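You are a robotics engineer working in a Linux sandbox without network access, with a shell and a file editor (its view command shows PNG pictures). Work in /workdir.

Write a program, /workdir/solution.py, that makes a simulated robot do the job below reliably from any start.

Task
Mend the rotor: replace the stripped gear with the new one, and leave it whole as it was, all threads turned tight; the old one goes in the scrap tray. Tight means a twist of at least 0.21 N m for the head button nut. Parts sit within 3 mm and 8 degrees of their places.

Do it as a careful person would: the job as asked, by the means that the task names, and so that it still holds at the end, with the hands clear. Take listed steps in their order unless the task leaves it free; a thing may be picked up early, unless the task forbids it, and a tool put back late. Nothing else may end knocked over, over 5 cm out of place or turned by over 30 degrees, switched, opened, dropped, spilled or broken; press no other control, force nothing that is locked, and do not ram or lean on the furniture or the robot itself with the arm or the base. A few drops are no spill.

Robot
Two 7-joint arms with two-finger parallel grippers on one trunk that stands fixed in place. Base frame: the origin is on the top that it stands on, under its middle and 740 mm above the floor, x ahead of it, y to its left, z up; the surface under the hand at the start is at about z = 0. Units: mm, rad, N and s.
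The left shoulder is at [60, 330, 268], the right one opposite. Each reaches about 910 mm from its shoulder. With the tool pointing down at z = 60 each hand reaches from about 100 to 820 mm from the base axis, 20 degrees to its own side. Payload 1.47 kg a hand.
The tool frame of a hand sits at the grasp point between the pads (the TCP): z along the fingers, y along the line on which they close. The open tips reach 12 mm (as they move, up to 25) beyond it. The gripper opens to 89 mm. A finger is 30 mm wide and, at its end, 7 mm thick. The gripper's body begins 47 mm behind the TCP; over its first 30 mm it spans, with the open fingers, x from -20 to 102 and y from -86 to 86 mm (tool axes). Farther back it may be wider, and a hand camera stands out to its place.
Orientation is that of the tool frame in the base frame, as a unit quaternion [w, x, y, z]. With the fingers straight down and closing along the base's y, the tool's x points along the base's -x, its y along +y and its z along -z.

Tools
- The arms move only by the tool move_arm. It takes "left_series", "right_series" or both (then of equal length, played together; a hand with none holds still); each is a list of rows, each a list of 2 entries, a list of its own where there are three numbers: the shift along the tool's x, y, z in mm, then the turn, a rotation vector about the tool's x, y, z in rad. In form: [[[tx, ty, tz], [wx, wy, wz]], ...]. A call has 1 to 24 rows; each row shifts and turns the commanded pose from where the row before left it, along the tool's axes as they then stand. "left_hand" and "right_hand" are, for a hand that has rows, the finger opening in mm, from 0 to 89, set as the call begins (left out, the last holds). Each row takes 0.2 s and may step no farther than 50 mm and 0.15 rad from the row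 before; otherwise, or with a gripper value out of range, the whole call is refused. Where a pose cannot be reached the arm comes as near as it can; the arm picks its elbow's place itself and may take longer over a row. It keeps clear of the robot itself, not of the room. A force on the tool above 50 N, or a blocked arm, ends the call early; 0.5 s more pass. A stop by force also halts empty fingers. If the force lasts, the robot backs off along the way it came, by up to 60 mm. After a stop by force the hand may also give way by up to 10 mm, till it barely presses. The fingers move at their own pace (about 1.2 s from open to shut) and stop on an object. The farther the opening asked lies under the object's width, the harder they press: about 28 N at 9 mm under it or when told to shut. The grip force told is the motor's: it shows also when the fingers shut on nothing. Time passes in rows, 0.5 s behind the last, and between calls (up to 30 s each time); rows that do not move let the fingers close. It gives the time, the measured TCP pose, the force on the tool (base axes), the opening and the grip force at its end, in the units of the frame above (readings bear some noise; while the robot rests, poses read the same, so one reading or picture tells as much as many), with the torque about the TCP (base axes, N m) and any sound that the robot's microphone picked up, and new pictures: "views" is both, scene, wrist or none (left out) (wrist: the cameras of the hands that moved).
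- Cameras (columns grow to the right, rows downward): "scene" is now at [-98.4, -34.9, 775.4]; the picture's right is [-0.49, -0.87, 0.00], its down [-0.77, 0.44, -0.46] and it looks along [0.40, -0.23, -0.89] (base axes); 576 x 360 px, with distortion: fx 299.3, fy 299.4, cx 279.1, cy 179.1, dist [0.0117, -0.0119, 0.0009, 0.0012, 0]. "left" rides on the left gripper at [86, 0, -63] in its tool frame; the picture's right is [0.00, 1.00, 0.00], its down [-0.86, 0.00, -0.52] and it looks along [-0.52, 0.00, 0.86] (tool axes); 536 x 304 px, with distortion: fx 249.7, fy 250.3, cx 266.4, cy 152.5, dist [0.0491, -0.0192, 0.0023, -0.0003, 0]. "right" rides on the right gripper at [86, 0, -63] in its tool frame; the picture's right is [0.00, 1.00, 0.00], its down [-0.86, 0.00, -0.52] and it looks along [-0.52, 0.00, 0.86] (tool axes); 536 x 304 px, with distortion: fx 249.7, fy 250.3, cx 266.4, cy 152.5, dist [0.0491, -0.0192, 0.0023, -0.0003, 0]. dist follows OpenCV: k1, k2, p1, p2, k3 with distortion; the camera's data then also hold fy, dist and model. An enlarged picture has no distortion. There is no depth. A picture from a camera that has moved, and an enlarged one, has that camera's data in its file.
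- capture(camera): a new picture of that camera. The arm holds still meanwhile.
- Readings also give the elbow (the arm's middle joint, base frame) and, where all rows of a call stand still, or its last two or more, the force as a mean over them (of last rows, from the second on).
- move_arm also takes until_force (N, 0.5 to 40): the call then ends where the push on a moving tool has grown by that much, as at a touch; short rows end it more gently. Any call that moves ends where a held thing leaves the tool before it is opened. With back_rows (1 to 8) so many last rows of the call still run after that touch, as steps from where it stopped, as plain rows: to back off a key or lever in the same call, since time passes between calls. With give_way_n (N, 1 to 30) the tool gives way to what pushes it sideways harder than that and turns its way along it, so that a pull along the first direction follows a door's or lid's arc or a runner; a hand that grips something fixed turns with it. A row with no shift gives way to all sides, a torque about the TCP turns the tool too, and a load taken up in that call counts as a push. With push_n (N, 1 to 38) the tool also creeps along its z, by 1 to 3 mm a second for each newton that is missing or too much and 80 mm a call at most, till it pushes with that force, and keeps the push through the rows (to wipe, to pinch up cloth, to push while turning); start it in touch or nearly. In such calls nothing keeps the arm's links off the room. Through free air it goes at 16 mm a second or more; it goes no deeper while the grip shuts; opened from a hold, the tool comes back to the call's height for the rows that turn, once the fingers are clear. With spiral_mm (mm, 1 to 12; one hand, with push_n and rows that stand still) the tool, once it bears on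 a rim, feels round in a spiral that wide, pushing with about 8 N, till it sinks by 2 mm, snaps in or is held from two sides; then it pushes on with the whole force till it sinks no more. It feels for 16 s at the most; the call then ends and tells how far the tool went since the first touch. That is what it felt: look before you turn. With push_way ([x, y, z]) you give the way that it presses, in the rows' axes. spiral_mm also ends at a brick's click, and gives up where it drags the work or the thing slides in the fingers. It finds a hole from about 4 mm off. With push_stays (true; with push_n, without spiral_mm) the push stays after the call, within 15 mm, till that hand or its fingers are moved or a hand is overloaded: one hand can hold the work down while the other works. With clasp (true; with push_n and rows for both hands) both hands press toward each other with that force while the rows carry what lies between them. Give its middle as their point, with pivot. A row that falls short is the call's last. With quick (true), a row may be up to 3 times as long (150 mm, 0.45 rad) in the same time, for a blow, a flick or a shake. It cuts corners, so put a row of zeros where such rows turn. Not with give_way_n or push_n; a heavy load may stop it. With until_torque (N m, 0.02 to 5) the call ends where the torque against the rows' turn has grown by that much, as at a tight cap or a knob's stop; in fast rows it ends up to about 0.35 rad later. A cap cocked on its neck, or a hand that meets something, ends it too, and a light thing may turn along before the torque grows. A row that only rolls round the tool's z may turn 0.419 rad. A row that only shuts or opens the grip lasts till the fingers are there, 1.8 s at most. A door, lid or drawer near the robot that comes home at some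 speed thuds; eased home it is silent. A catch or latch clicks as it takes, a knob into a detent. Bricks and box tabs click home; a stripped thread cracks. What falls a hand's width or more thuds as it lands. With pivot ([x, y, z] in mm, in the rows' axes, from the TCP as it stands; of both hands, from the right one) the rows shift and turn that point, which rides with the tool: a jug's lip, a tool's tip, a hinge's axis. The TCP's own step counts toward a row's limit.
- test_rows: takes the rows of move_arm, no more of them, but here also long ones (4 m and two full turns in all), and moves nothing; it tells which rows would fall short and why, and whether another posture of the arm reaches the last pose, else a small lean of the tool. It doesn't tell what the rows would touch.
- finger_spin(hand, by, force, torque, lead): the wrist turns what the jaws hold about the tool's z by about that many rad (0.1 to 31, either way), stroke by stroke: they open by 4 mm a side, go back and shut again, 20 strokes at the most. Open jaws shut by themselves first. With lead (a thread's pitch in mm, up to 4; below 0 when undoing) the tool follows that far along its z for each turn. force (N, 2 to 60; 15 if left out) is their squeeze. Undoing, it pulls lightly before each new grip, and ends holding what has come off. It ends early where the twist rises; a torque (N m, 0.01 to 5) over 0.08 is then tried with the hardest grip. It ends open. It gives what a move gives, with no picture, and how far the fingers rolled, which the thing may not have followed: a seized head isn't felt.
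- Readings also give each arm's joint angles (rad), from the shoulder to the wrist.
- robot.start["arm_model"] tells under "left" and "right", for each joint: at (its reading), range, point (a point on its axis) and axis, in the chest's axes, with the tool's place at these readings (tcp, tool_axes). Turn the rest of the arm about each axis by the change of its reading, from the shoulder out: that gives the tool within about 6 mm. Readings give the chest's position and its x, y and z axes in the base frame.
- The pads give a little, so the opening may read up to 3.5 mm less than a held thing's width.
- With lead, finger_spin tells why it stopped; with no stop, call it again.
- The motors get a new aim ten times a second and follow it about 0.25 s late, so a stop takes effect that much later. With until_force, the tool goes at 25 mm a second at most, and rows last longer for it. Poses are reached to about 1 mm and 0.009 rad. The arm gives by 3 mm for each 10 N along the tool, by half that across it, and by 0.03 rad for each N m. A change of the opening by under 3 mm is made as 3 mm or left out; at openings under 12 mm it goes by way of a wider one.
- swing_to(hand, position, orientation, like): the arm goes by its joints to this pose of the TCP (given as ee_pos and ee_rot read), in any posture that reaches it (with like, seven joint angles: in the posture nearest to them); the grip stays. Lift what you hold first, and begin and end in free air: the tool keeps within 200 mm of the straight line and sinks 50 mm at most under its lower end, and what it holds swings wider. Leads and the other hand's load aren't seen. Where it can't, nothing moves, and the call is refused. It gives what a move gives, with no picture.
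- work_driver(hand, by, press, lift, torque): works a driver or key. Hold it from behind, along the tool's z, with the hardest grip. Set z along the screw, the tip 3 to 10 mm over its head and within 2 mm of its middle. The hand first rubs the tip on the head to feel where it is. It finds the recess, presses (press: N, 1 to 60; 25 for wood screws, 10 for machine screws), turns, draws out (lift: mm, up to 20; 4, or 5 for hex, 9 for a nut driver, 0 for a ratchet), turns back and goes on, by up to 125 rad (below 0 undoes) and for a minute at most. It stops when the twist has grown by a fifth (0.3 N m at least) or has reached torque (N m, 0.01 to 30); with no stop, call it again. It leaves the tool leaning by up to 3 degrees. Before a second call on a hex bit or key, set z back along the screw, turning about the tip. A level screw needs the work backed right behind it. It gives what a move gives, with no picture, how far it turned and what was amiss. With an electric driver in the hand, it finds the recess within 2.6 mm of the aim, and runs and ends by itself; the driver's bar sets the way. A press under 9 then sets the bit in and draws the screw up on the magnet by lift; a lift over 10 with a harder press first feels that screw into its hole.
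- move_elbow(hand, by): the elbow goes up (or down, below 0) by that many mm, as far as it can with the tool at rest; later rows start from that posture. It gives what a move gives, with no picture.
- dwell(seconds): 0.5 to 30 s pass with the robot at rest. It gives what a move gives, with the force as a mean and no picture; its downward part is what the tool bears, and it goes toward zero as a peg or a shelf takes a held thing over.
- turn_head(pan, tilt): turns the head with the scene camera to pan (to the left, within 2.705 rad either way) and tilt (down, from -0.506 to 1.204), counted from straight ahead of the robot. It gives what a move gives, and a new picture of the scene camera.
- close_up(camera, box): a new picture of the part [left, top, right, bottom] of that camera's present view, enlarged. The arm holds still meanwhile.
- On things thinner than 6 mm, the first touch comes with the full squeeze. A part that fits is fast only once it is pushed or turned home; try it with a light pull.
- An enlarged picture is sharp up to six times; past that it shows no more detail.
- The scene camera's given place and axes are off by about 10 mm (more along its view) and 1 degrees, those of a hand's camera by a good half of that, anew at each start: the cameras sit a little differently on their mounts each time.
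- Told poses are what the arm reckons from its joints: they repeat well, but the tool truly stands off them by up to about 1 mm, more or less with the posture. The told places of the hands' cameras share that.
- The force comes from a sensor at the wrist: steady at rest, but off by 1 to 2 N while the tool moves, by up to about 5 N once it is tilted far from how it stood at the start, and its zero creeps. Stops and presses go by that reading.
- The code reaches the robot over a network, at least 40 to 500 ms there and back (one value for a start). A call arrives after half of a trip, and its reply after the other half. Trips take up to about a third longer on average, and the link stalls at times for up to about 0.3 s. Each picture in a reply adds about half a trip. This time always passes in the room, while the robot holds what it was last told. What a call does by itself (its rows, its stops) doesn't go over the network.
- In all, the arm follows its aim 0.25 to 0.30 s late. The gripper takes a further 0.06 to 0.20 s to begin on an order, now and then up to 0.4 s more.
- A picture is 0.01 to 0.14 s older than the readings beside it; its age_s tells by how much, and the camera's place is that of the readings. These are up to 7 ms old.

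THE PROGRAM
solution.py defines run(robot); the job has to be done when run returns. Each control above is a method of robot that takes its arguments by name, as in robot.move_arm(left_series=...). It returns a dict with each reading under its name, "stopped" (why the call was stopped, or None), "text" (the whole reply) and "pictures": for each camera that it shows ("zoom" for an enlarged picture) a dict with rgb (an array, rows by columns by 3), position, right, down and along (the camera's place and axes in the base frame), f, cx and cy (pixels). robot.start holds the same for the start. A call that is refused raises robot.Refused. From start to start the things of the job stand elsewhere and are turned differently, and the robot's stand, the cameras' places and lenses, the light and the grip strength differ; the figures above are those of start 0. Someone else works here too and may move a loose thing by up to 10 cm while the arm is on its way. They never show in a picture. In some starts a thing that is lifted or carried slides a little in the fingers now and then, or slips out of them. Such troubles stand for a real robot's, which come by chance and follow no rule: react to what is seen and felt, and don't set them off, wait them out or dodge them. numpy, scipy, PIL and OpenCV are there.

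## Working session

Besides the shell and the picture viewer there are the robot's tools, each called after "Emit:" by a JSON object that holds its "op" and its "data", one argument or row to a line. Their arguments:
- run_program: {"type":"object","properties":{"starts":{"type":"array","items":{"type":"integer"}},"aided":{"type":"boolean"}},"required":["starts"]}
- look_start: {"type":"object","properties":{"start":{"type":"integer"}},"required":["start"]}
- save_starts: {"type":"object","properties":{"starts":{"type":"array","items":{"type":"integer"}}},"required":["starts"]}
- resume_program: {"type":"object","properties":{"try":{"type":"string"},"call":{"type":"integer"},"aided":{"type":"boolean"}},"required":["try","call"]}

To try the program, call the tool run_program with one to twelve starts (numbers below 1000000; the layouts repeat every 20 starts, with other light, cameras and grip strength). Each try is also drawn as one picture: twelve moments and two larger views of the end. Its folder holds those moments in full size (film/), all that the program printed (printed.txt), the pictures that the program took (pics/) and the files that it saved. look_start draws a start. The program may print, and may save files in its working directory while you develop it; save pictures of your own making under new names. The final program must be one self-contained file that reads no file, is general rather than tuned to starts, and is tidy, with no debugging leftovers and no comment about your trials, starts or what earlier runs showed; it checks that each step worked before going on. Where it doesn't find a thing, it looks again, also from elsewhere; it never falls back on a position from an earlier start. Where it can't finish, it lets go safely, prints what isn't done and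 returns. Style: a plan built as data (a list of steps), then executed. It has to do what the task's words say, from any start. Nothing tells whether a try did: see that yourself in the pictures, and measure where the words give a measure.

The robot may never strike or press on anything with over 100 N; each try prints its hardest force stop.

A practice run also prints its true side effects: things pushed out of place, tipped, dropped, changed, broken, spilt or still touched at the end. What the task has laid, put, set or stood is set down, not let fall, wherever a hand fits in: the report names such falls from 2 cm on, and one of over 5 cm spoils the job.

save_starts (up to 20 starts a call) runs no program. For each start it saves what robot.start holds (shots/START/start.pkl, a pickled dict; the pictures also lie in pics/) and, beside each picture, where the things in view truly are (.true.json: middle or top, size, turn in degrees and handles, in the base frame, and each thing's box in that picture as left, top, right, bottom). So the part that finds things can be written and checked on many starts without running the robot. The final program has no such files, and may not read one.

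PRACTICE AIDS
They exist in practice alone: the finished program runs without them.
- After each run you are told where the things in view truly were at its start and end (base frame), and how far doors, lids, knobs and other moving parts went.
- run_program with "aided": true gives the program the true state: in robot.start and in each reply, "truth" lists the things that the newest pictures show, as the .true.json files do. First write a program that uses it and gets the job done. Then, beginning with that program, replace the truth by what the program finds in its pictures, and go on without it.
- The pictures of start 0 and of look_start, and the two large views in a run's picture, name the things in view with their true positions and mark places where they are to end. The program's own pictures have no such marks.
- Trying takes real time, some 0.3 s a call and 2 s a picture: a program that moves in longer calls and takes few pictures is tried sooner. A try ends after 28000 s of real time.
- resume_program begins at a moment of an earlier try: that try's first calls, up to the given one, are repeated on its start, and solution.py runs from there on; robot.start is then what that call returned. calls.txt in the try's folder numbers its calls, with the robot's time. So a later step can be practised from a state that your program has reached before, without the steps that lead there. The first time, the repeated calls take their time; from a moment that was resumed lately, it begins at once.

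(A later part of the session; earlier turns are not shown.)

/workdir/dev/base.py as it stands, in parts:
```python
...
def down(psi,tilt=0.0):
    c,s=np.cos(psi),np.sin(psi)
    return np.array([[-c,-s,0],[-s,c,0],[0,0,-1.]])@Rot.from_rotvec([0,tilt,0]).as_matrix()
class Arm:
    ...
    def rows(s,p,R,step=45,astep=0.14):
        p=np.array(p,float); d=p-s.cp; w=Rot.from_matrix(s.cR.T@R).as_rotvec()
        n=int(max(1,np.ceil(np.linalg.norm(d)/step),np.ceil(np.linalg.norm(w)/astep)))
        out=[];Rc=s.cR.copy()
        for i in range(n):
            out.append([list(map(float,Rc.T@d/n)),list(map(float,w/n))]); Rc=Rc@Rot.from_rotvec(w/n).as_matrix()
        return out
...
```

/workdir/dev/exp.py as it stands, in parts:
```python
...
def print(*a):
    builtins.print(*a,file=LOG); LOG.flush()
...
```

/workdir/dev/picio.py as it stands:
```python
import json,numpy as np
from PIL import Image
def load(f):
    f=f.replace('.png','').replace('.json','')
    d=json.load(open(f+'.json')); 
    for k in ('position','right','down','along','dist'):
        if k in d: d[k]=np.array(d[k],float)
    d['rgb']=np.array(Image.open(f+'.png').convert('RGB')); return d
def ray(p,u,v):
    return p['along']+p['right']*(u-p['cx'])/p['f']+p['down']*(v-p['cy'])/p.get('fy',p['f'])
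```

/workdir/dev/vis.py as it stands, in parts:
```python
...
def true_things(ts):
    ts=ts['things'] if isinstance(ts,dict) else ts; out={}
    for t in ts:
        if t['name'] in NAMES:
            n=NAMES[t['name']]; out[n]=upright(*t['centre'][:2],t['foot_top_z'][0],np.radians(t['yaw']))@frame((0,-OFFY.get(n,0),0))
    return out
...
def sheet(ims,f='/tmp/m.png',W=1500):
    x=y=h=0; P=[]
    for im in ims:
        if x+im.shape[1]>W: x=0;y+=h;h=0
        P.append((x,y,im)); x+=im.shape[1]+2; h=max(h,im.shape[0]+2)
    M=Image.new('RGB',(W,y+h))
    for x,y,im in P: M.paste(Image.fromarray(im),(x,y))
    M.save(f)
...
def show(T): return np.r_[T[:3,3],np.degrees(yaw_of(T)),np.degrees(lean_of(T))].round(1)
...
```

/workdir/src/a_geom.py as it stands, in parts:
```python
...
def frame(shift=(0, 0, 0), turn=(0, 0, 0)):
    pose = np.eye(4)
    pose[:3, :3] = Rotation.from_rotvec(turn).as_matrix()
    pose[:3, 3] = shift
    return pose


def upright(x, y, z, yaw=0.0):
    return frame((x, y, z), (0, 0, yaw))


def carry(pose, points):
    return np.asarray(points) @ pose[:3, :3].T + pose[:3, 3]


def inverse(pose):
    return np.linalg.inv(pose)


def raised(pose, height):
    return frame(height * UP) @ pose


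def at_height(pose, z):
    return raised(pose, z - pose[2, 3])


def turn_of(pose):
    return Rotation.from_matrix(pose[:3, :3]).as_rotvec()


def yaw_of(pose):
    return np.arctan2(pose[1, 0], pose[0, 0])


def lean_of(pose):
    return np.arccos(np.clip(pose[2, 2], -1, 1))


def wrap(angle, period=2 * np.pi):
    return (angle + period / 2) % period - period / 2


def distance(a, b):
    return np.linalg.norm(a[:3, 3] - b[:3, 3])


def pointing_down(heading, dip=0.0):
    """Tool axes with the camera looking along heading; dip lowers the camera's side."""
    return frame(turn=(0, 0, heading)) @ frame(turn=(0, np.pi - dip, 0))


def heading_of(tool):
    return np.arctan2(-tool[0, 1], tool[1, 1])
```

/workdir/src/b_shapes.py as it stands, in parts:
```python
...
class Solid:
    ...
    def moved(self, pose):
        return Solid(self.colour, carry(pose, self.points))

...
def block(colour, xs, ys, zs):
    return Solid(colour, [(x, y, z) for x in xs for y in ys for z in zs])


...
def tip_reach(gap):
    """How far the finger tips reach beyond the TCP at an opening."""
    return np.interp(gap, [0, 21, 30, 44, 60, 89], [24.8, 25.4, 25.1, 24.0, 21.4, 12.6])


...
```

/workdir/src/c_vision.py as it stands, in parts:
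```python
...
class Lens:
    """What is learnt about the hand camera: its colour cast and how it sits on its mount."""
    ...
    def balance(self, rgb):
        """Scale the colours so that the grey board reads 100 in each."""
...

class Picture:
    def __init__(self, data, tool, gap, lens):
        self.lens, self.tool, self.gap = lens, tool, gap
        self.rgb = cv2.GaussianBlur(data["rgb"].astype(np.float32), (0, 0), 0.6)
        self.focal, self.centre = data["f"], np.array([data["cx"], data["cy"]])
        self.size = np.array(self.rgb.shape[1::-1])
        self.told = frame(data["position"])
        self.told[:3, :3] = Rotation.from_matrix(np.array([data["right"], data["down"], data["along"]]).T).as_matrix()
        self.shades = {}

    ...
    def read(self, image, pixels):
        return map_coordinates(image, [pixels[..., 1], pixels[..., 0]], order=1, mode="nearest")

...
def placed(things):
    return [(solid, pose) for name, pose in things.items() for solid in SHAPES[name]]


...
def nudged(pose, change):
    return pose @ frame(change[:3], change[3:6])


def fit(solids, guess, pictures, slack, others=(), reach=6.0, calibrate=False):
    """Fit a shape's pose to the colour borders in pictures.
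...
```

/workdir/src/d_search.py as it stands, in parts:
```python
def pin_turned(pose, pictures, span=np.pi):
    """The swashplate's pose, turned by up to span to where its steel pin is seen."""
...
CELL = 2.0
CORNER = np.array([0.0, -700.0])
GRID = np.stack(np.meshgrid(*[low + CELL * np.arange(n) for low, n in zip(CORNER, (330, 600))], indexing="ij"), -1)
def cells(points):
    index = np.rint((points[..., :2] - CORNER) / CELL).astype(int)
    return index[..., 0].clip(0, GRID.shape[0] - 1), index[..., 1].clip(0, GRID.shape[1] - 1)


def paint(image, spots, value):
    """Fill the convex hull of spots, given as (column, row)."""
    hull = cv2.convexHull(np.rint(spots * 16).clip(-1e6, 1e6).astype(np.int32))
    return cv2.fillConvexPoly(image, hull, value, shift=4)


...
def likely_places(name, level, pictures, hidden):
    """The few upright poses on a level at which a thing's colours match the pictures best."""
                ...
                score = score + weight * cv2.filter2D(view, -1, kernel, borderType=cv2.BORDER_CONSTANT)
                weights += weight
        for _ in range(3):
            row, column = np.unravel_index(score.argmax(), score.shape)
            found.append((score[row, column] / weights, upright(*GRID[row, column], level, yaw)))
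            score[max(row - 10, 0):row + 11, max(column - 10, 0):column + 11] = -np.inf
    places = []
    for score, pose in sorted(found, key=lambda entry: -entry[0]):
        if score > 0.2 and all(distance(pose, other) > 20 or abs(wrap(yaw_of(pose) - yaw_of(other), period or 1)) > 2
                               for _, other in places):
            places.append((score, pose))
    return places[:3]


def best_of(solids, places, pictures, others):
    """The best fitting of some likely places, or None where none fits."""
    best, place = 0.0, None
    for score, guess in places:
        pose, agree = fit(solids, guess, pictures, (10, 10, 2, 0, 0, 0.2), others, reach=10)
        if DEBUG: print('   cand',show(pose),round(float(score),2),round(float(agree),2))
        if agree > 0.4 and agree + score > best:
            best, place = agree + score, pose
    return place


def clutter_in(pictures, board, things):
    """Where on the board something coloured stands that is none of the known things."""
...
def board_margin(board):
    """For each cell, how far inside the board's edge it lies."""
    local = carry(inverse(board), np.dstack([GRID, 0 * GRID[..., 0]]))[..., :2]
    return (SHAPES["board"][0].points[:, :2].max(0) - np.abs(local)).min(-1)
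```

```bash
cd /workdir; python3 - <<'EOF'
s=open('src/c_vision.py').read()
s=s.replace('np.array([data["cx"], data["cy"]])','np.array([data["cx"], data["cy"]]) - 0.5')
s=s.replace('''        self.told = frame(data["position"])
        self.told[:3, :3] = Rotation.from_matrix(np.array([data["right"], data["down"], data["along"]]).T).as_matrix()
''','''        self.told = told_pose(data)
''').replace('''class Picture:''','''def told_pose(data):
    axes = np.array([data["right"], data["down"], data["along"]]).T
    return frame(data["position"], Rotation.from_matrix(axes).as_rotvec())


class Picture:''')
open('src/c_vision.py','w').write(s)
s=open('src/d_search.py').read()
s=s.replace("        if DEBUG: print('   cand',show(pose),round(float(score),2),round(float(agree),2))\n","").replace("score > 0.2 and","score > 0.28 and").replace("agree > 0.4 and","agree > 0.45 and")
s+='''# ---------------------------------------------------------------- room for the hand

def hand_points(gap):
    """Points on the underside of the fingers, the gripper and its camera, in the tool frame."""
    tip, pad = tip_reach(gap), gap / 2
    points = [(x, side * (pad + out), z) for x in np.linspace(-15, 15, 5) for side in (-1, 1)
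              for out, z in ((0, tip), (7, tip), (13, tip - 15), (20, tip - 28), (27, tip - 40), (43, -47))]
    for xs, ys, zs in (((-24, 24), 45, (-47, -110, -170)), ((62, 108), 24, (-47, -95)), ((-56, -32), 25, (-82,))):
        points += [(x, y, z) for x in np.linspace(*xs, 5) for y in np.linspace(-ys, ys, 7) for z in zs]
    return np.array(points)


def foot_points(name):
    """Points that cover a thing's underside, in its own frame."""
    plan = np.zeros((101, 101), np.uint8)
    for solid in SHAPES[name]:
        paint(plan, solid.points[:, 1::-1] / CELL + 50, 1)
    chosen = plan - cv2.erode(plan, np.ones((3, 3)))
    chosen[::2, ::2], chosen[1::2, 1::2] = 0, 0
    chosen[::4, ::4] |= plan[::4, ::4]
    return np.c_[(np.argwhere(chosen) - 50) * CELL, np.full(chosen.sum(), 2.0)]


class Room:
    """How far points are, sideways, from anything that reaches up to them."""

    LEVELS = np.array([10, 20, 24, 28, 32, 36, 44, 55, 70, 85, 100, 120, 150, 180, 220])

    def __init__(self, scene, board, clutter):
        far_edge = carry(board, SHAPES["board"][0].points)[:, 0].max()
        heights = np.clip((GRID[..., 0] - far_edge - 8) / 0.45, 0, 270)  # the leaflet leans back behind the board
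        heights[clutter] = BOARD_TOP + 13
        for y in (-330, 0, 330):  # the robot's own feet
            heights[np.hypot(GRID[..., 0] - 40, GRID[..., 1] - y) < 60] = 270
        for solid, pose in scene:
            points = carry(pose, solid.points)
            cover = paint(np.zeros(heights.shape), (points[:, :2] - CORNER)[:, ::-1] / CELL, points[:, 2].max())
            heights = np.maximum(heights, cover)
        self.gaps = np.stack([CELL * distance_transform_edt(heights < level) for level in self.LEVELS])

    def around(self, points):
        level = (np.searchsorted(self.LEVELS, points[..., 2] - 1, "right") - 1).clip(0)
        return self.gaps[(level, *cells(points))].min(-1)


'''
open('src/d_search.py','w').write(s)
EOF
cat > src/e_arm.py <<'EOF'
# ---------------------------------------------------------------- the arm

CRUISE = 240.0
STILL = np.zeros(6)


class Trouble(Exception):
    """Something kept a step from being done."""


class Arm:
    def __init__(self, robot, side):
        self.robot, self.side = robot, side
        self.shoulder = np.array([60.0, 330.0 if side == "left" else -330.0])
        self.note(robot.start)
        self.aim = self.pose

    def note(self, reply):
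        w, x, y, z = reply[self.side + "_ee_rot"]
        self.pose = frame(reply[self.side + "_ee_pos"], Rotation.from_quat([x, y, z, w]).as_rotvec())
        self.twist = reply[self.side + "_moment"][2]
        self.gap = reply[self.side + "_finger_gap"]
        self.stopped = reply.get("stopped")

    def bearing(self, point):
        return np.arctan2(*(point[1::-1] - self.shoulder[::-1]))

    def easy_heading(self, point):
        """The heading at which the wrist is in the middle of its range."""
        return self.bearing(point) + np.pi

    def wrist(self, tool):
        return wrap(heading_of(tool) - self.easy_heading(tool[:3, 3]))

    def reaches(self, tool):
        span = np.linalg.norm(carry(tool, (0, 0, -250))[:2] - self.shoulder)
        return abs(self.wrist(tool)) < 2.3 and 170 < span < 740

    def play(self, rows, gap=None, **options):
        """Run rows of a shift and a turn each; true if they ran to their end."""
        if gap is not None:
            options[self.side + "_hand"] = float(gap)
        for first in range(0, len(rows), 24):
            batch = np.array(rows[first:first + 24], float)
            self.note(self.robot.move_arm(**{self.side + "_series": batch.reshape(-1, 2, 3).tolist()}, **options))
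            for row in batch:
                self.aim = nudged(self.aim, row)
            if self.stopped:
                break
        off = inverse(self.pose) @ self.aim
        if self.stopped or "give_way_n" in options or "push_n" in options:
            self.aim = self.pose
        else:
            self.aim = self.pose @ frame(off[:3, 3].clip(-0.8, 0.8), turn_of(off).clip(-0.006, 0.006))
        return not self.stopped

    def go(self, goal, step=45.0, **options):
        """Move in a straight line, turning the way that the wrist can."""
        start = self.aim
        spin = self.wrist(goal) - self.wrist(start) + self.bearing(goal[:3, 3]) - self.bearing(start[:3, 3])
        lean = turn_of(inverse(start) @ frame(turn=-spin * UP) @ goal)
        count = int(np.ceil(max(distance(start, goal) / step, (abs(spin) + np.linalg.norm(lean)) / 0.14, 1)))
        path = []
        for share in np.linspace(0, 1, count + 1):
            path.append(frame(turn=share * spin * UP) @ start @ frame(turn=share * lean))
            path[-1][:3, 3] = start[:3, 3] + share * (goal[:3, 3] - start[:3, 3])
        moves = [inverse(a) @ b for a, b in zip(path, path[1:])]
        return self.play([np.append(move[:3, 3], turn_of(move)) for move in moves], **options)

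    def move(self, goal, **options):
        """Move through free air."""
        if not self.go(goal, **options):
            raise Trouble("the arm was stopped on its way")
        if distance(self.pose, goal) > 1.2:
            self.go(goal)
        if distance(self.pose, goal) > 6:
            raise Trouble("a place is out of reach")

    def rise(self):
        if self.pose[2, 3] < CRUISE - 10:
            self.move(at_height(self.aim, CRUISE))

    def travel(self, goal, **options):
        """Go over everything on the table to the goal."""
        self.rise()
        self.move(at_height(goal, max(goal[2, 3], CRUISE)), **options)
        if goal[2, 3] < CRUISE:
            self.move(goal)

    def lower(self, z, force):
        """Go straight down to a height; true if something was touched on the way."""
        return not self.go(at_height(self.aim, z), until_force=force)

    def grip(self, gap):
        self.play([STILL], gap)

    def grip_fixed(self, gap):
        """Close on something that cannot move, letting the hand centre itself on it."""
        self.play([STILL] * 8, gap, give_way_n=2)

    def roll(self, angle, advance=0.0, **options):
        count = int(np.ceil(abs(angle) / 0.4))
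        return self.play([(0, 0, advance / count, 0, 0, angle / count)] * count, **options)

    def press(self, rows, force, **options):
        """Run rows while pushing straight down."""
        self.play(rows, push_n=force, push_way=(-self.aim[2, :3]).tolist(), **options)

    def unwind(self, goal):
        """Swing to a high pose in a plain posture."""
        x, y, z, w = Rotation.from_matrix(goal[:3, :3]).as_quat().tolist()
        posture = [float(self.bearing(goal[:3, 3])), -0.5, 0.2, 2.3, 0.1, 1.2, float(-self.wrist(goal))]
        self.note(self.robot.swing_to(hand=self.side, position=goal[:3, 3].tolist(), orientation=[w, x, y, z],
                                      like=posture))
        self.aim = self.pose


class Eye:
    """The camera on an arm."""

    def __init__(self, arm):
        self.arm, self.lens = arm, Lens()
        data = arm.robot.start["pictures"][arm.side]
        self.mount = inverse(arm.pose) @ told_pose(data)
        self.focal, self.centre = data["f"], np.array([data["cx"], data["cy"]])
        self.size = np.array(data["rgb"].shape[1::-1], float)

    def viewpoint(self, point, heading, span, elevation):
        """The tool pose from which the camera looks at a point from span away."""
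        tool = pointing_down(heading, np.arcsin(self.mount[2, 2]) - elevation)
        camera = tool @ self.mount
        tool[:3, 3] = point - span * camera[:3, 2] - camera[:3, 3]
        return tool

    def take(self, points):
        """A picture enlarged as far as it still shows all the points."""
        local = carry(inverse(self.arm.pose @ self.mount), points)
        pixels = (self.centre + self.focal * local[:, :2] / np.maximum(local[:, 2:], 1)).clip(0, self.size)
        half = self.size / 2 * np.clip((np.ptp(pixels, axis=0) / self.size).max(), 0.25, 1)
        middle = ((pixels.min(0) + pixels.max(0)) / 2).clip(half, self.size - half)
        reply = self.arm.robot.close_up(camera=self.arm.side, box=np.append(middle - half, middle + half).tolist())
        return Picture(reply["pictures"]["zoom"], self.arm.pose, self.arm.gap, self.lens)

    def take_shape(self, solids, pose, spare):
        points = carry(pose, np.concatenate([solid.points for solid in solids]))
        return self.take(np.concatenate([points + spare * np.array(way) for way in
                                         ((1, 0, 0), (-1, 0, 0), (0, 1, 0), (0, -1, 0))]))


EOF
cat > src/f_job.py <<'EOF'
# ---------------------------------------------------------------- the job

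class Grasp:
    """How a part is held: the tool's pose in the part's frame, and the openings."""

    def __init__(self, width, opening, tips, heading=0.0, dip=0.0, along=0.0):
        self.width, self.opening = width, opening
        self.tool = frame((along, 0, tips)) @ pointing_down(heading, dip) @ frame((-9 * bool(dip), 0, -tip_reach(width)))


# Low parts are taken aslant, so that the mast passes beside the gripper's body.
ASLANT = {"heading": -np.pi / 2, "dip": np.radians(32)}
GRASPS = {
    "nut": Grasp(32, 46, 4.5),
    "hub": Grasp(24, 40, 3.0),
    "driver": Grasp(31, 46, 2.5),
    "swashplate": Grasp(44, 56, 6.5, heading=-np.pi / 2),
    "bridge": Grasp(30, 46, 1.8, along=-35),
    "collar": Grasp(21, 36, 4.8, **ASLANT),
    "old gear": Grasp(27, 42, 13.0, **ASLANT),
    "new gear": Grasp(26, 42, 13.0, **ASLANT),
}
MAST_TOP = 157.0
TRAY_FLOOR = 4.0
PITCH = 0.8
STROKE = 4.0
TIGHT = 0.21
TIGHTEN_TO = 0.30
LOOKOUTS = [(215, -130), (300, 120), (300, -420), (400, -130)]
STACK = ["old gear", "collar", "bridge", "swashplate", "driver", "hub", "nut"]


class Job:
    def __init__(self, robot):
        self.arm, self.idle_arm = Arm(robot, "right"), Arm(robot, "left")
        self.eye = Eye(self.arm)
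        self.stand = self.board = self.clutter = None
        self.stack = list(STACK)
        self.loose = {}
        self.held = self.hold = None

    # ------------------------------------------------------------ what is where

    def seat(self, name):
        return raised(self.stand, SEATS[name])

    def rotor(self):
        return SHAPES["stand"] + [solid.moved(frame(SEATS[name] * UP)) for name in self.stack for solid in SHAPES[name]]

    def things(self, *without):
        things = {"stand": self.stand, **{name: self.seat(name) for name in self.stack}, **self.loose}
        return {name: pose for name, pose in things.items() if name not in without}

    def in_view(self, *without):
        """All that may hide something else from the camera."""
        carried = {self.held: self.arm.pose @ self.hold} if self.held else {}
        return placed({**self.things(*without), **carried})

    def room(self, *without, more=()):
        return Room(placed(self.things(*without)) + list(more), self.board, self.clutter)

    def grasp(self, name):
        """The tool's pose in a part's frame, from the side that is easier on the wrist at the mast."""
        sides = [upright(0, 0, 0, turn) @ GRASPS[name].tool for turn in (0, np.pi)]
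        return min(sides, key=lambda tool: abs(self.arm.wrist(self.seat(name) @ tool)))

    # ------------------------------------------------------------ looking

    def overviews(self):
        """Pairs of pictures of the table, from one lookout after another."""
        for x, y in LOOKOUTS:
            self.arm.travel(self.eye.viewpoint(np.array([x, y, BOARD_TOP]), np.pi, 480, 1.4))
            yield [self.eye.take([(x + dx, y + side * dy, BOARD_TOP) for dx in (-130, 230) for dy in (-80, 420)])
                   for side in (-1, 1)]

    def find_rotor(self, calibrate=False):
        marker = next(name for name in ("hub", "bridge", "stand") if name in self.stack + ["stand"])
        lift, solids = SEATS.get(marker, 0), self.rotor()
        for pictures in self.overviews():
            if calibrate:
                self.eye.lens.balance(np.hstack([picture.rgb for picture in pictures]))
            places = [(score, raised(pose, -lift) @ upright(0, 0, 0, turn)) for turn in (0, np.pi)
                      for score, pose in likely_places(marker, BOARD_TOP + lift, pictures, [])]
            rough = best_of(solids, places, pictures, [])
            if rough is None:
                continue
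            rough, views = at_height(rough, BOARD_TOP), []
            middle = rough[:3, 3] + 90 * UP
            for turn, elevation in ((-1.5, 1.03), (-0.5, 0.7), (0.2, 1.3), (1.5, 1.03)):
                self.arm.travel(self.eye.viewpoint(middle, self.arm.easy_heading(middle) + turn, 265, elevation))
                views.append(self.eye.take_shape(solids, rough, 5))
            rough, _ = fit(solids, rough, views, (10, 10, 0.7, 0, 0, 0.2), reach=14, calibrate=calibrate)
            pose, agree = max((fit(solids, at_height(rough, BOARD_TOP) @ upright(0, 0, 0, turn), views,
                                   (2, 2, 0.7, 0, 0, 0.03), reach=3) for turn in (0, np.pi)), key=lambda found: found[1])
            if agree > 0.5:
                self.stand, _ = fit(solids, at_height(pose, BOARD_TOP), views + pictures, (2, 2, 0.7, 0, 0, 0.03),
                                    reach=3, calibrate=calibrate)
                return pictures
        raise Trouble("the rotor is nowhere to be seen")

    def rotor_in_place(self):
        """Check from where the hand is that the rotor has not been moved."""
        solids = self.rotor()
        picture = self.eye.take_shape(solids, self.stand, 8)
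        pose, agree = fit(solids, self.stand, [picture], (3, 3, 0.5, 0, 0, 0.03), self.in_view("stand", *self.stack))
        return agree > 0.4 and distance(pose, self.stand) < 3

    def spot(self, name, pictures):
        """A loose thing's pose in the pictures, turned as nearly as it can be like the one remembered."""
        others = self.in_view(name, *["tray"] * (name == "old gear"))
        pose = best_of(SHAPES[name], likely_places(name, BOARD_TOP, pictures, others), pictures, others)
        if pose is None or name not in self.loose:
            return pose
        turn, period = yaw_of(self.loose[name]) - yaw_of(pose), PERIODS[name]
        return pose @ upright(0, 0, 0, period * np.round(turn / period) if period else turn)

    def search_for(self, name):
        for pictures in self.overviews():
            pose = self.spot(name, pictures)
            if pose is not None:
                self.loose[name] = pose
                return
        raise Trouble(f"the {name} is nowhere to be seen")

    def view(self, name, turn=0.0):
        point = self.loose[name][:3, 3]
        self.arm.travel(self.eye.viewpoint(point, self.arm.easy_heading(point) + turn, 290, 1.22))
        return self.eye.take_shape(SHAPES[name], self.loose[name], 25)

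    def locate(self, name, closely=False):
        """Bring a loose thing's pose up to date. Closely: from two sides, for its height and lean too."""
        for _ in range(4):
            known = self.loose[name]
            pictures = [self.view(name, turn) for turn in ((-0.9, 0.9) if closely else (0,))]
            pose = self.spot(name, pictures[-1:])
            if pose is None:
                self.search_for(name)
            elif distance(pose, known) > (14 if closely else 4):
                self.loose[name] = pose
            else:
                slack = (4, 4, 5, 0.12, 0.12, 0.1) if closely else (2, 2, 0.5, 0, 0, 0.05)
                pose, agree = fit(SHAPES[name], pose if closely else known, pictures,
                                  np.multiply(slack, [1] * 5 + [PERIODS[name] > 0]), self.in_view(name))
                if name == "swashplate":
                    turned = pin_turned(pose, pictures, np.pi if closely else 0.3)
                    pose = turned if closely or abs(wrap(yaw_of(turned) - yaw_of(pose))) > 0.05 else pose
                self.loose[name] = pose if lean_of(pose) > 0.06 else upright(*pose[:3, 3], yaw_of(pose))
                if agree > 0.45:
                    return
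            closely = True
        raise Trouble(f"the {name} could not be made out")

    def still_there(self, name):
        picture = self.eye.take_shape(SHAPES[name], self.loose[name], 8)
        pose, agree = fit(SHAPES[name], self.loose[name], [picture], (3, 3, 1, 0, 0, 0.05), self.in_view(name))
        return agree > 0.35 and distance(pose, self.loose[name]) < 4

    def check_hold(self):
        """See how the part lies in the fingers now."""
        if not self.holds(self.held):
            raise Trouble(f"the {self.held} has slipped from the fingers")
        solids = [solid.moved(self.hold) for solid in SHAPES[self.held]]
        picture = self.eye.take_shape(solids, self.arm.pose, 8)
        pose, agree = fit(solids, self.arm.pose, [picture], (4, 0.3, 4, 0, 0.1, 0), reach=8)
        return pose, agree

    def sits_right(self, name, pictures):
        slack = (0.4, 0.4, 3, 0, 0, 0.1 * (name in ("hub", "bridge")))
        pose, agree = fit(SHAPES[name], self.seat(name), pictures, slack, self.in_view(name))
        return agree > 0.3 and distance(pose, self.seat(name)) < 2.5 and abs(wrap(yaw_of(pose) - yaw_of(self.stand))) < 0.11

    # ------------------------------------------------------------ handling

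    def holds(self, name):
        return abs(self.arm.gap - GRASPS[name].width + 0.5) < 3

    def let_go(self):
        name, pose = self.held, self.arm.pose @ self.hold
        self.arm.grip(GRASPS[name].opening)
        self.held = None
        return pose

    def over_mast(self, tool_in_part, name, **options):
        """Go above a part's seat, with the rotor seen to be in its place."""
        for _ in range(3):
            self.arm.travel(at_height(self.seat(name) @ tool_in_part, CRUISE), **options)
            if self.rotor_in_place():
                return
            self.find_rotor()
        raise Trouble("the rotor does not stay in its place")

    def reach_down(self, name, goal):
        self.arm.move(raised(goal, 20))
        if self.arm.lower(goal[2, 3], 5):
            if self.arm.pose[2, 3] > goal[2, 3] + 2:
                raise Trouble(f"the fingers met something beside the {name}")
            self.arm.go(raised(self.arm.aim, 1.5))

    def take_off(self, name):
        grasp = self.grasp(name)
        self.over_mast(grasp, name, gap=GRASPS[name].opening)
        self.reach_down(name, self.seat(name) @ grasp)
        self.arm.grip_fixed(GRASPS[name].width - 10)
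        if not self.holds(name):
            raise Trouble(f"the fingers did not find the {name} on the mast")
        self.held, self.hold = name, inverse(self.arm.pose) @ self.seat(name)
        self.stack.remove(name)
        self.draw_off()

    def draw_off(self):
        """Lift the held part off the mast, easing it where it binds."""
        clear = self.arm.pose[2, 3] + self.stand[2, 3] + MAST_TOP + 8 - (self.arm.pose @ self.hold)[2, 3]
        for _ in range(8):
            if self.arm.go(at_height(self.arm.aim, clear), until_force=9) or not self.holds(self.held):
                return
            self.arm.play([STILL] * 4, give_way_n=1)
        raise Trouble(f"the {self.held} binds on the mast")

    def best_grasp(self, name):
        """The loose part's pose, turned within its symmetry so that the hand has room, and that room."""
        room, points, grasp = self.room(name), hand_points(GRASPS[name].opening), self.grasp(name)
        period = PERIODS[name] or (2 * np.pi if name == "swashplate" else np.pi / 12)
        options = []
        for turn in np.arange(0, 2 * np.pi - 0.01, period):
            pose = self.loose[name] @ upright(0, 0, 0, turn)
            if self.arm.reaches(pose @ grasp):
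                awkward = abs(self.arm.wrist(pose @ grasp)) if name == "new gear" else 5 * bool(turn)
                options.append((min(room.around(carry(pose @ grasp, points)), 10) - awkward, pose))
        if not options:
            raise Trouble(f"the {name} is out of reach")
        return max(options, key=lambda option: option[0])[1]

    def pick_up(self, name):
        self.locate(name, closely=name == "new gear")
        for _ in range(3):
            pose, grasp = self.best_grasp(name), self.grasp(name)
            self.arm.travel(raised(pose @ grasp, 45), gap=GRASPS[name].opening)
            if self.still_there(name):
                break
            self.locate(name, closely=True)
        else:
            raise Trouble(f"the {name} does not stay in its place")
        self.reach_down(name, pose @ grasp)
        self.arm.grip(GRASPS[name].width - 10)
        if not self.holds(name):
            raise Trouble(f"the fingers did not find the {name}")
        off = inverse(self.arm.pose) @ pose @ grasp
        self.held, self.hold = name, frame(off[:3, 3] * (1, 0, 1), turn_of(off) * (0, 1, 0)) @ inverse(grasp)
        self.arm.move(raised(self.arm.aim, 20), step=10)

    def free_spot(self, name):
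        """A pose on the board where the part and the hand have room, away from the new gear."""
        more = []
        if "new gear" in self.loose and name != "new gear":
            more = [(block("plain", (62, 108), (-24, 24), (-95, -47)), self.best_grasp("new gear") @ self.grasp("new gear"))]
        room, margin, grasp = self.room(name, more=more), board_margin(self.board), self.grasp(name)
        foot, hand = foot_points(name), carry(grasp, hand_points(GRASPS[name].opening))
        spots = GRID[::3, ::3][margin[::3, ::3] > 20]
        spots = np.c_[spots, np.full(len(spots), BOARD_TOP)]
        spots = spots[(room.around(spots[:, None] + UP) > 14) & (np.linalg.norm(spots[:, :2] - self.arm.shoulder, axis=1) > 230)]
        options = []
        for heading in np.pi + np.radians(np.arange(-45, 136, 15)):
            turned = upright(0, 0, 0, heading - heading_of(grasp))
            feet = spots[:, None] + carry(turned, foot)
            space = np.minimum(np.minimum(room.around(feet), margin[cells(feet)].min(1) + 6),
                               room.around(spots[:, None] + carry(turned, hand)))
            merit = np.minimum(space, 18) + 0.01 * (spots[:, 0] + 0.6 * spots[:, 1])
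            for index in np.argsort(-merit)[:40]:
                pose = frame(spots[index]) @ turned
                wrist = abs(self.arm.wrist(pose @ grasp))
                if space[index] > 5 and wrist < 1.4 and self.arm.reaches(pose @ grasp):
                    options.append((merit[index] - 0.2 * wrist, pose))
        if not options:
            raise Trouble(f"there is no room for the {name}")
        return max(options, key=lambda option: option[0])[1]

    def set_down(self, pose):
        """Lower the held part until it stands at the pose, and let go of it."""
        name = self.held
        self.arm.travel(raised(pose @ inverse(self.hold), 55))
        self.check_hold()
        goal = pose @ inverse(self.hold)
        self.arm.move(raised(goal, 25))
        if not self.arm.lower(goal[2, 3] - 5, 2.5) or self.arm.pose[2, 3] > goal[2, 3] + 4:
            raise Trouble(f"the {name} did not come to stand where it should")
        left = self.let_go()
        self.loose[name] = upright(*left[:2, 3], pose[2, 3], yaw_of(left))
        self.arm.move(raised(self.arm.aim, 40), step=20)

    def above_seat(self):
        return (self.arm.pose @ self.hold)[2, 3] - self.seat(self.held)[2, 3]

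    def slide_on(self, name, rest=1.5):
        """Thread the held part onto the mast until it is less than rest above its seat."""
        self.over_mast(inverse(self.hold), name)
        self.check_hold()
        goal = self.seat(name) @ inverse(self.hold)
        self.arm.move(raised(goal, MAST_TOP + 6 - SEATS[name]))
        stuck = 0
        while stuck < 3:
            before = self.above_seat()
            if not self.arm.lower(goal[2, 3] - 3, 4):
                raise Trouble(f"the {name} missed the mast")
            if self.above_seat() < rest:
                return
            at_tip = SEATS[name] + self.above_seat() > MAST_TOP - 16
            self.arm.press([STILL] * 4, 4, spiral_mm=4 + stuck if at_tip else 2)
            if self.above_seat() < rest:
                return
            stuck += self.above_seat() > before - 1
        raise Trouble(f"the {name} does not go down to its seat")

    def at_nut(self, rise, turn):
        """Bring the open fingers round the nut, rise above its seat, with the wrist turned by turn."""
        seat = raised(self.seat("nut"), rise)
        self.arm.grip(GRASPS["nut"].opening - 4)
        self.arm.roll(self.arm.wrist(self.arm.pose) - turn)
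        self.arm.move(upright(*seat[:3, 3], self.arm.easy_heading(seat[:3, 3]) + turn) @ GRASPS["nut"].tool)
        self.arm.grip_fixed(GRASPS["nut"].width - 12)
        if not self.holds("nut"):
            raise Trouble("the fingers did not find the nut on the mast")

    def nut_lifts(self):
        return self.arm.go(raised(self.arm.aim, 6), until_force=4)

    # ------------------------------------------------------------ the steps

    def get_ready(self):
        idle, spot = self.idle_arm, np.array([250.0, 540.0, 420.0])
        idle.move(at_height(idle.aim, max(idle.aim[2, 3], 400)))
        idle.move(frame(spot) @ pointing_down(idle.easy_heading(spot) + idle.wrist(idle.aim)))
        self.arm.move(at_height(self.arm.aim, max(self.arm.aim[2, 3], 400)))
        self.arm.unwind(self.eye.viewpoint(np.array([*LOOKOUTS[0], BOARD_TOP]), np.pi, 480, 1.4))

    def survey(self):
        pictures = self.find_rotor(calibrate=True)
        for name in ("tray", "new gear"):
            pose = self.spot(name, pictures)
            if pose is None:
                self.search_for(name)
            else:
                self.loose[name] = pose
        others = self.in_view()
        self.board = best_of(SHAPES["board"], likely_places("board", 0, pictures, others), pictures, others)
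        if self.board is None:
            raise Trouble("the board is nowhere to be seen")
        self.clutter = clutter_in(pictures, self.board, self.things())

    def unscrew(self, name):
        start = upright(0, 0, 0, self.arm.easy_heading(self.stand[:3, 3]) - STROKE / 2 - yaw_of(self.stand))
        self.over_mast(start @ GRASPS[name].tool, name, gap=GRASPS[name].opening)
        self.reach_down(name, self.seat(name) @ start @ GRASPS[name].tool)
        lead = PITCH * STROKE / (2 * np.pi)
        for stroke in range(20):
            self.at_nut(stroke * lead, -STROKE / 2)
            self.arm.roll(-STROKE, -lead)
            if stroke >= 6 and self.nut_lifts():
                self.held, self.hold = name, inverse(self.grasp(name))
                self.stack.remove(name)
                self.set_down(self.free_spot(name))
                return
        raise Trouble("the nut does not come off")

    def set_aside(self, name):
        self.take_off(name)
        self.set_down(self.free_spot(name))

    def scrap(self, name):
        self.locate("tray")
        self.take_off(name)
        room, points, tray = self.room("tray"), hand_points(GRASPS[name].opening), self.loose["tray"]
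        options = [upright(*tray[:2, 3], BOARD_TOP + TRAY_FLOOR, yaw) for yaw in np.arange(24) * np.pi / 12]
        tools = [(pose, pose @ self.grasp(name)) for pose in options if self.arm.reaches(pose @ self.grasp(name))]
        pose, _ = max(tools, key=lambda option: min(room.around(carry(option[1], points)), 20) - abs(self.arm.wrist(option[1])))
        self.set_down(pose)

    def mount(self, name):
        self.pick_up(name)
        self.slide_on(name)
        self.let_go()
        del self.loose[name]
        self.stack.append(name)
        self.arm.move(raised(self.arm.aim, 20), step=10)
        self.arm.rise()
        if not self.sits_right(name, [self.eye.take_shape(SHAPES[name], self.seat(name), 10)]):
            print("not sitting right", name)

    def screw_on(self, name):
        self.pick_up(name)
        wrist = self.arm.wrist(self.seat(name) @ inverse(self.hold))
        self.hold = self.hold @ upright(0, 0, 0, wrist - STROKE / 2)
        self.slide_on(name, rest=7)
        self.arm.press([(0, 0, 0, 0, 0, STROKE / 10)] * 10, 3, until_torque=0.15)
        if self.nut_lifts():
            raise Trouble("the nut did not catch its thread")
        rise = self.above_seat()
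        self.held = None
        del self.loose[name]
        self.stack.append(name)
        lead = PITCH * STROKE / (2 * np.pi)
        for stroke in range(16):
            self.at_nut(max(rise - stroke * lead, 0), STROKE / 2)
            if not self.arm.roll(STROKE, lead, until_torque=0.12):
                return
        raise Trouble("the nut does not come down to its seat")

    def tighten(self, name):
        for turn in (1.0, 1.25, 0.9):
            self.at_nut(0, turn)
            readings, most = [], 0.0
            while len(readings) < 40 and most < TIGHTEN_TO:
                self.arm.play([(0, 0, 0, 0, 0, 0.035), STILL, STILL])
                readings.append(self.arm.twist)
                most = max(most, np.sum(readings[-4:]) / 4)
            if most > TIGHT + 0.04:
                self.arm.grip(GRASPS[name].opening)
                self.arm.rise()
                print(f"The nut is tight: {most:.2f} N m.")
                return
        raise Trouble("the nut does not get tight")

    def inspect(self):
        middle, views = self.stand[:3, 3] + 90 * UP, []
        for turn in (-0.5, 0.7):
            self.arm.travel(self.eye.viewpoint(middle, self.arm.easy_heading(middle) + turn, 265, 0.75))
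            views.append(self.eye.take_shape(self.rotor(), self.stand, 5))
        amiss = [name for name in self.stack if name != "collar" and not self.sits_right(name, views)]
        self.locate("tray")
        old = self.spot("old gear", [self.view("tray")])
        if old is None or distance(old, self.loose["tray"]) > 30:
            amiss.append("old gear")
        if amiss:
            raise Trouble("not seen in its place: " + ", ".join(amiss))

    def withdraw(self):
        self.arm.rise()
        self.arm.move(at_height(self.arm.aim, 330), gap=89)


PLAN = [
    ("get_ready",),
    ("survey",),
    ("unscrew", "nut"),
    ("set_aside", "hub"),
    ("set_aside", "driver"),
    ("set_aside", "swashplate"),
    ("set_aside", "bridge"),
    ("set_aside", "collar"),
    ("scrap", "old gear"),
    ("mount", "new gear"),
    ("mount", "collar"),
    ("mount", "bridge"),
    ("mount", "swashplate"),
    ("mount", "driver"),
    ("mount", "hub"),
    ("screw_on", "nut"),
    ("tighten", "nut"),
    ("inspect",),
    ("withdraw",),
]


def run(robot):
    job = Job(robot)
    for number, (action, *parts) in enumerate(PLAN):
        try:
            getattr(job, action)(*parts)
        except (Trouble, robot.Refused) as trouble:
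            print(f"Stopped at {action} {parts}: {trouble}.")
            return
    print("The rotor is mended.")
EOF
cat > /tmp/t6.py <<'EOF'
exec(open('/workdir/dev/vis.py').read())
for f in ('e_arm','f_job'): exec(open(f'src/{f}.py').read())
import time
ims=[]
for s in range(20):
    class Rb: start=pickle.load(open(f'shots/{s}/start.pkl','rb'))
    j=Job(Rb); raw=json.load(open(glob.glob(f'shots/{s}/pics/*scene.true.json')[0])); tt=true_things(raw)
    raw=raw['things'] if isinstance(raw,dict) else raw
    b=[t['centre'][:2] for t in raw if 'board' in t['name']] or [[281,-142]]; b=np.array(b[0])
    j.stand=tt['stand']; j.board=upright(*b,0,-np.pi/2); j.loose={'new gear':at_height(tt['new gear'],9),'tray':tt.get('tray',upright(b[0]+30,b[1]-260,9))}
    j.clutter=np.zeros(GRID.shape[:2],bool)
    for p in [(330,190),(215,190),(205,115),(235,15)]: j.clutter|=np.linalg.norm(GRID-(np.array(p)+b-(290,-140)),axis=-1)<7
    t=time.time(); o=[]; H=[]
    for n in STACK[:0:-1]:
        j.stack.remove(n); P=j.free_spot(n); r=j.room(); hp=carry(P@j.grasp(n),hand_points(GRASPS[n].opening)); H.append(hp); o.append((int(r.around(carry(P,foot_points(n)))),int(r.around(hp)))); j.loose[n]=P
    P=j.best_grasp('new gear'); hp=carry(P@j.grasp('new gear'),hand_points(42)); H.append(hp)
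    j.stack=['old gear']; m=int(j.room('stand','old gear').around(carry(j.seat('old gear')@j.grasp('old gear'),hand_points(42))))
    print(s,o,int(j.room('new gear').around(hp)),m,round(time.time()-t,1))
    im=np.zeros(GRID.shape[:2]+(3,),np.uint8); im[board_margin(j.board)>0]=90; im[j.clutter]=(0,255,0)
    for so,T in placed(j.things()): paint(im,(carry(T,so.points)[:,:2]-CORNER)[:,::-1]/CELL,{'red':(255,0,0),'teal':(0,200,200),'blue':(0,0,255),'brass':(255,200,0),'dark':(30,30,30)}.get(so.colour,(220,220,220)))
    for hp in H: im[cells(hp[hp[:,2]<50])]=(255,0,255)
    ims.append(im[240:30:-1,510:100:-1].copy())
sheet(ims[::2],W=1240)
EOF
python3 /tmp/t6.py
```

```text
0 [(36, 18), (30, 20), (21, 18), (18, 20), (25, 18), (22, 18)] 43 52 4.3
1 [(34, 18), (18, 18), (18, 20), (22, 19), (19, 18), (24, 18)] 16 103 4.4
2 [(32, 18), (18, 18), (18, 18), (18, 20), (18, 22), (34, 18)] 34 66 4.3
3 [(32, 18), (18, 18), (22, 20), (21, 20), (20, 20), (24, 18)] 22 68 4.4
4 [(32, 18), (18, 18), (26, 18), (22, 18), (18, 26), (41, 18)] 45 66 3.9
5 [(34, 18), (18, 18), (20, 22), (20, 22), (18, 28), (43, 18)] 16 54 3.5
6 [(32, 18), (18, 18), (18, 18), (22, 18), (20, 26), (34, 18)] 27 32 4.3
7 [(32, 18), (19, 22), (18, 20), (21, 19), (22, 18), (22, 18)] 13 48 4.2
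8 [(32, 18), (18, 18), (18, 18), (21, 20), (18, 26), (38, 18)] 26 76 4.4
9 [(36, 18), (19, 20), (20, 22), (20, 21), (18, 20), (36, 21)] 18 32 3.9
10 [(32, 18), (18, 18), (18, 18), (18, 20), (18, 19), (38, 18)] 33 84 4.4
11 [(32, 18), (18, 18), (18, 18), (22, 18), (18, 20), (34, 18)] 22 30 4.3
12 [(32, 18), (18, 18), (18, 18), (22, 18), (20, 16), (34, 18)] 23 42 4.5
13 [(32, 18), (18, 18), (18, 18), (22, 18), (20, 20), (19, 20)] 10 58 5.3
14 [(32, 18), (22, 18), (20, 22), (20, 22), (18, 20), (32, 19)] 26 52 4.9
15 [(32, 18), (18, 18), (18, 18), (22, 18), (18, 26), (34, 18)] 18 70 4.8
16 [(32, 18), (18, 18), (18, 18), (22, 18), (20, 20), (61, 20)] 17 76 4.8
17 [(34, 18), (19, 20), (18, 20), (26, 18), (19, 18), (42, 18)] 38 76 4.6
18 [(44, 18), (18, 18), (25, 20), (18, 19), (19, 20), (20, 18)] 38 26 4.3
19 [(34, 18), (19, 20), (33, 20), (26, 18), (19, 17), (18, 18)] 24 22 4.1
```

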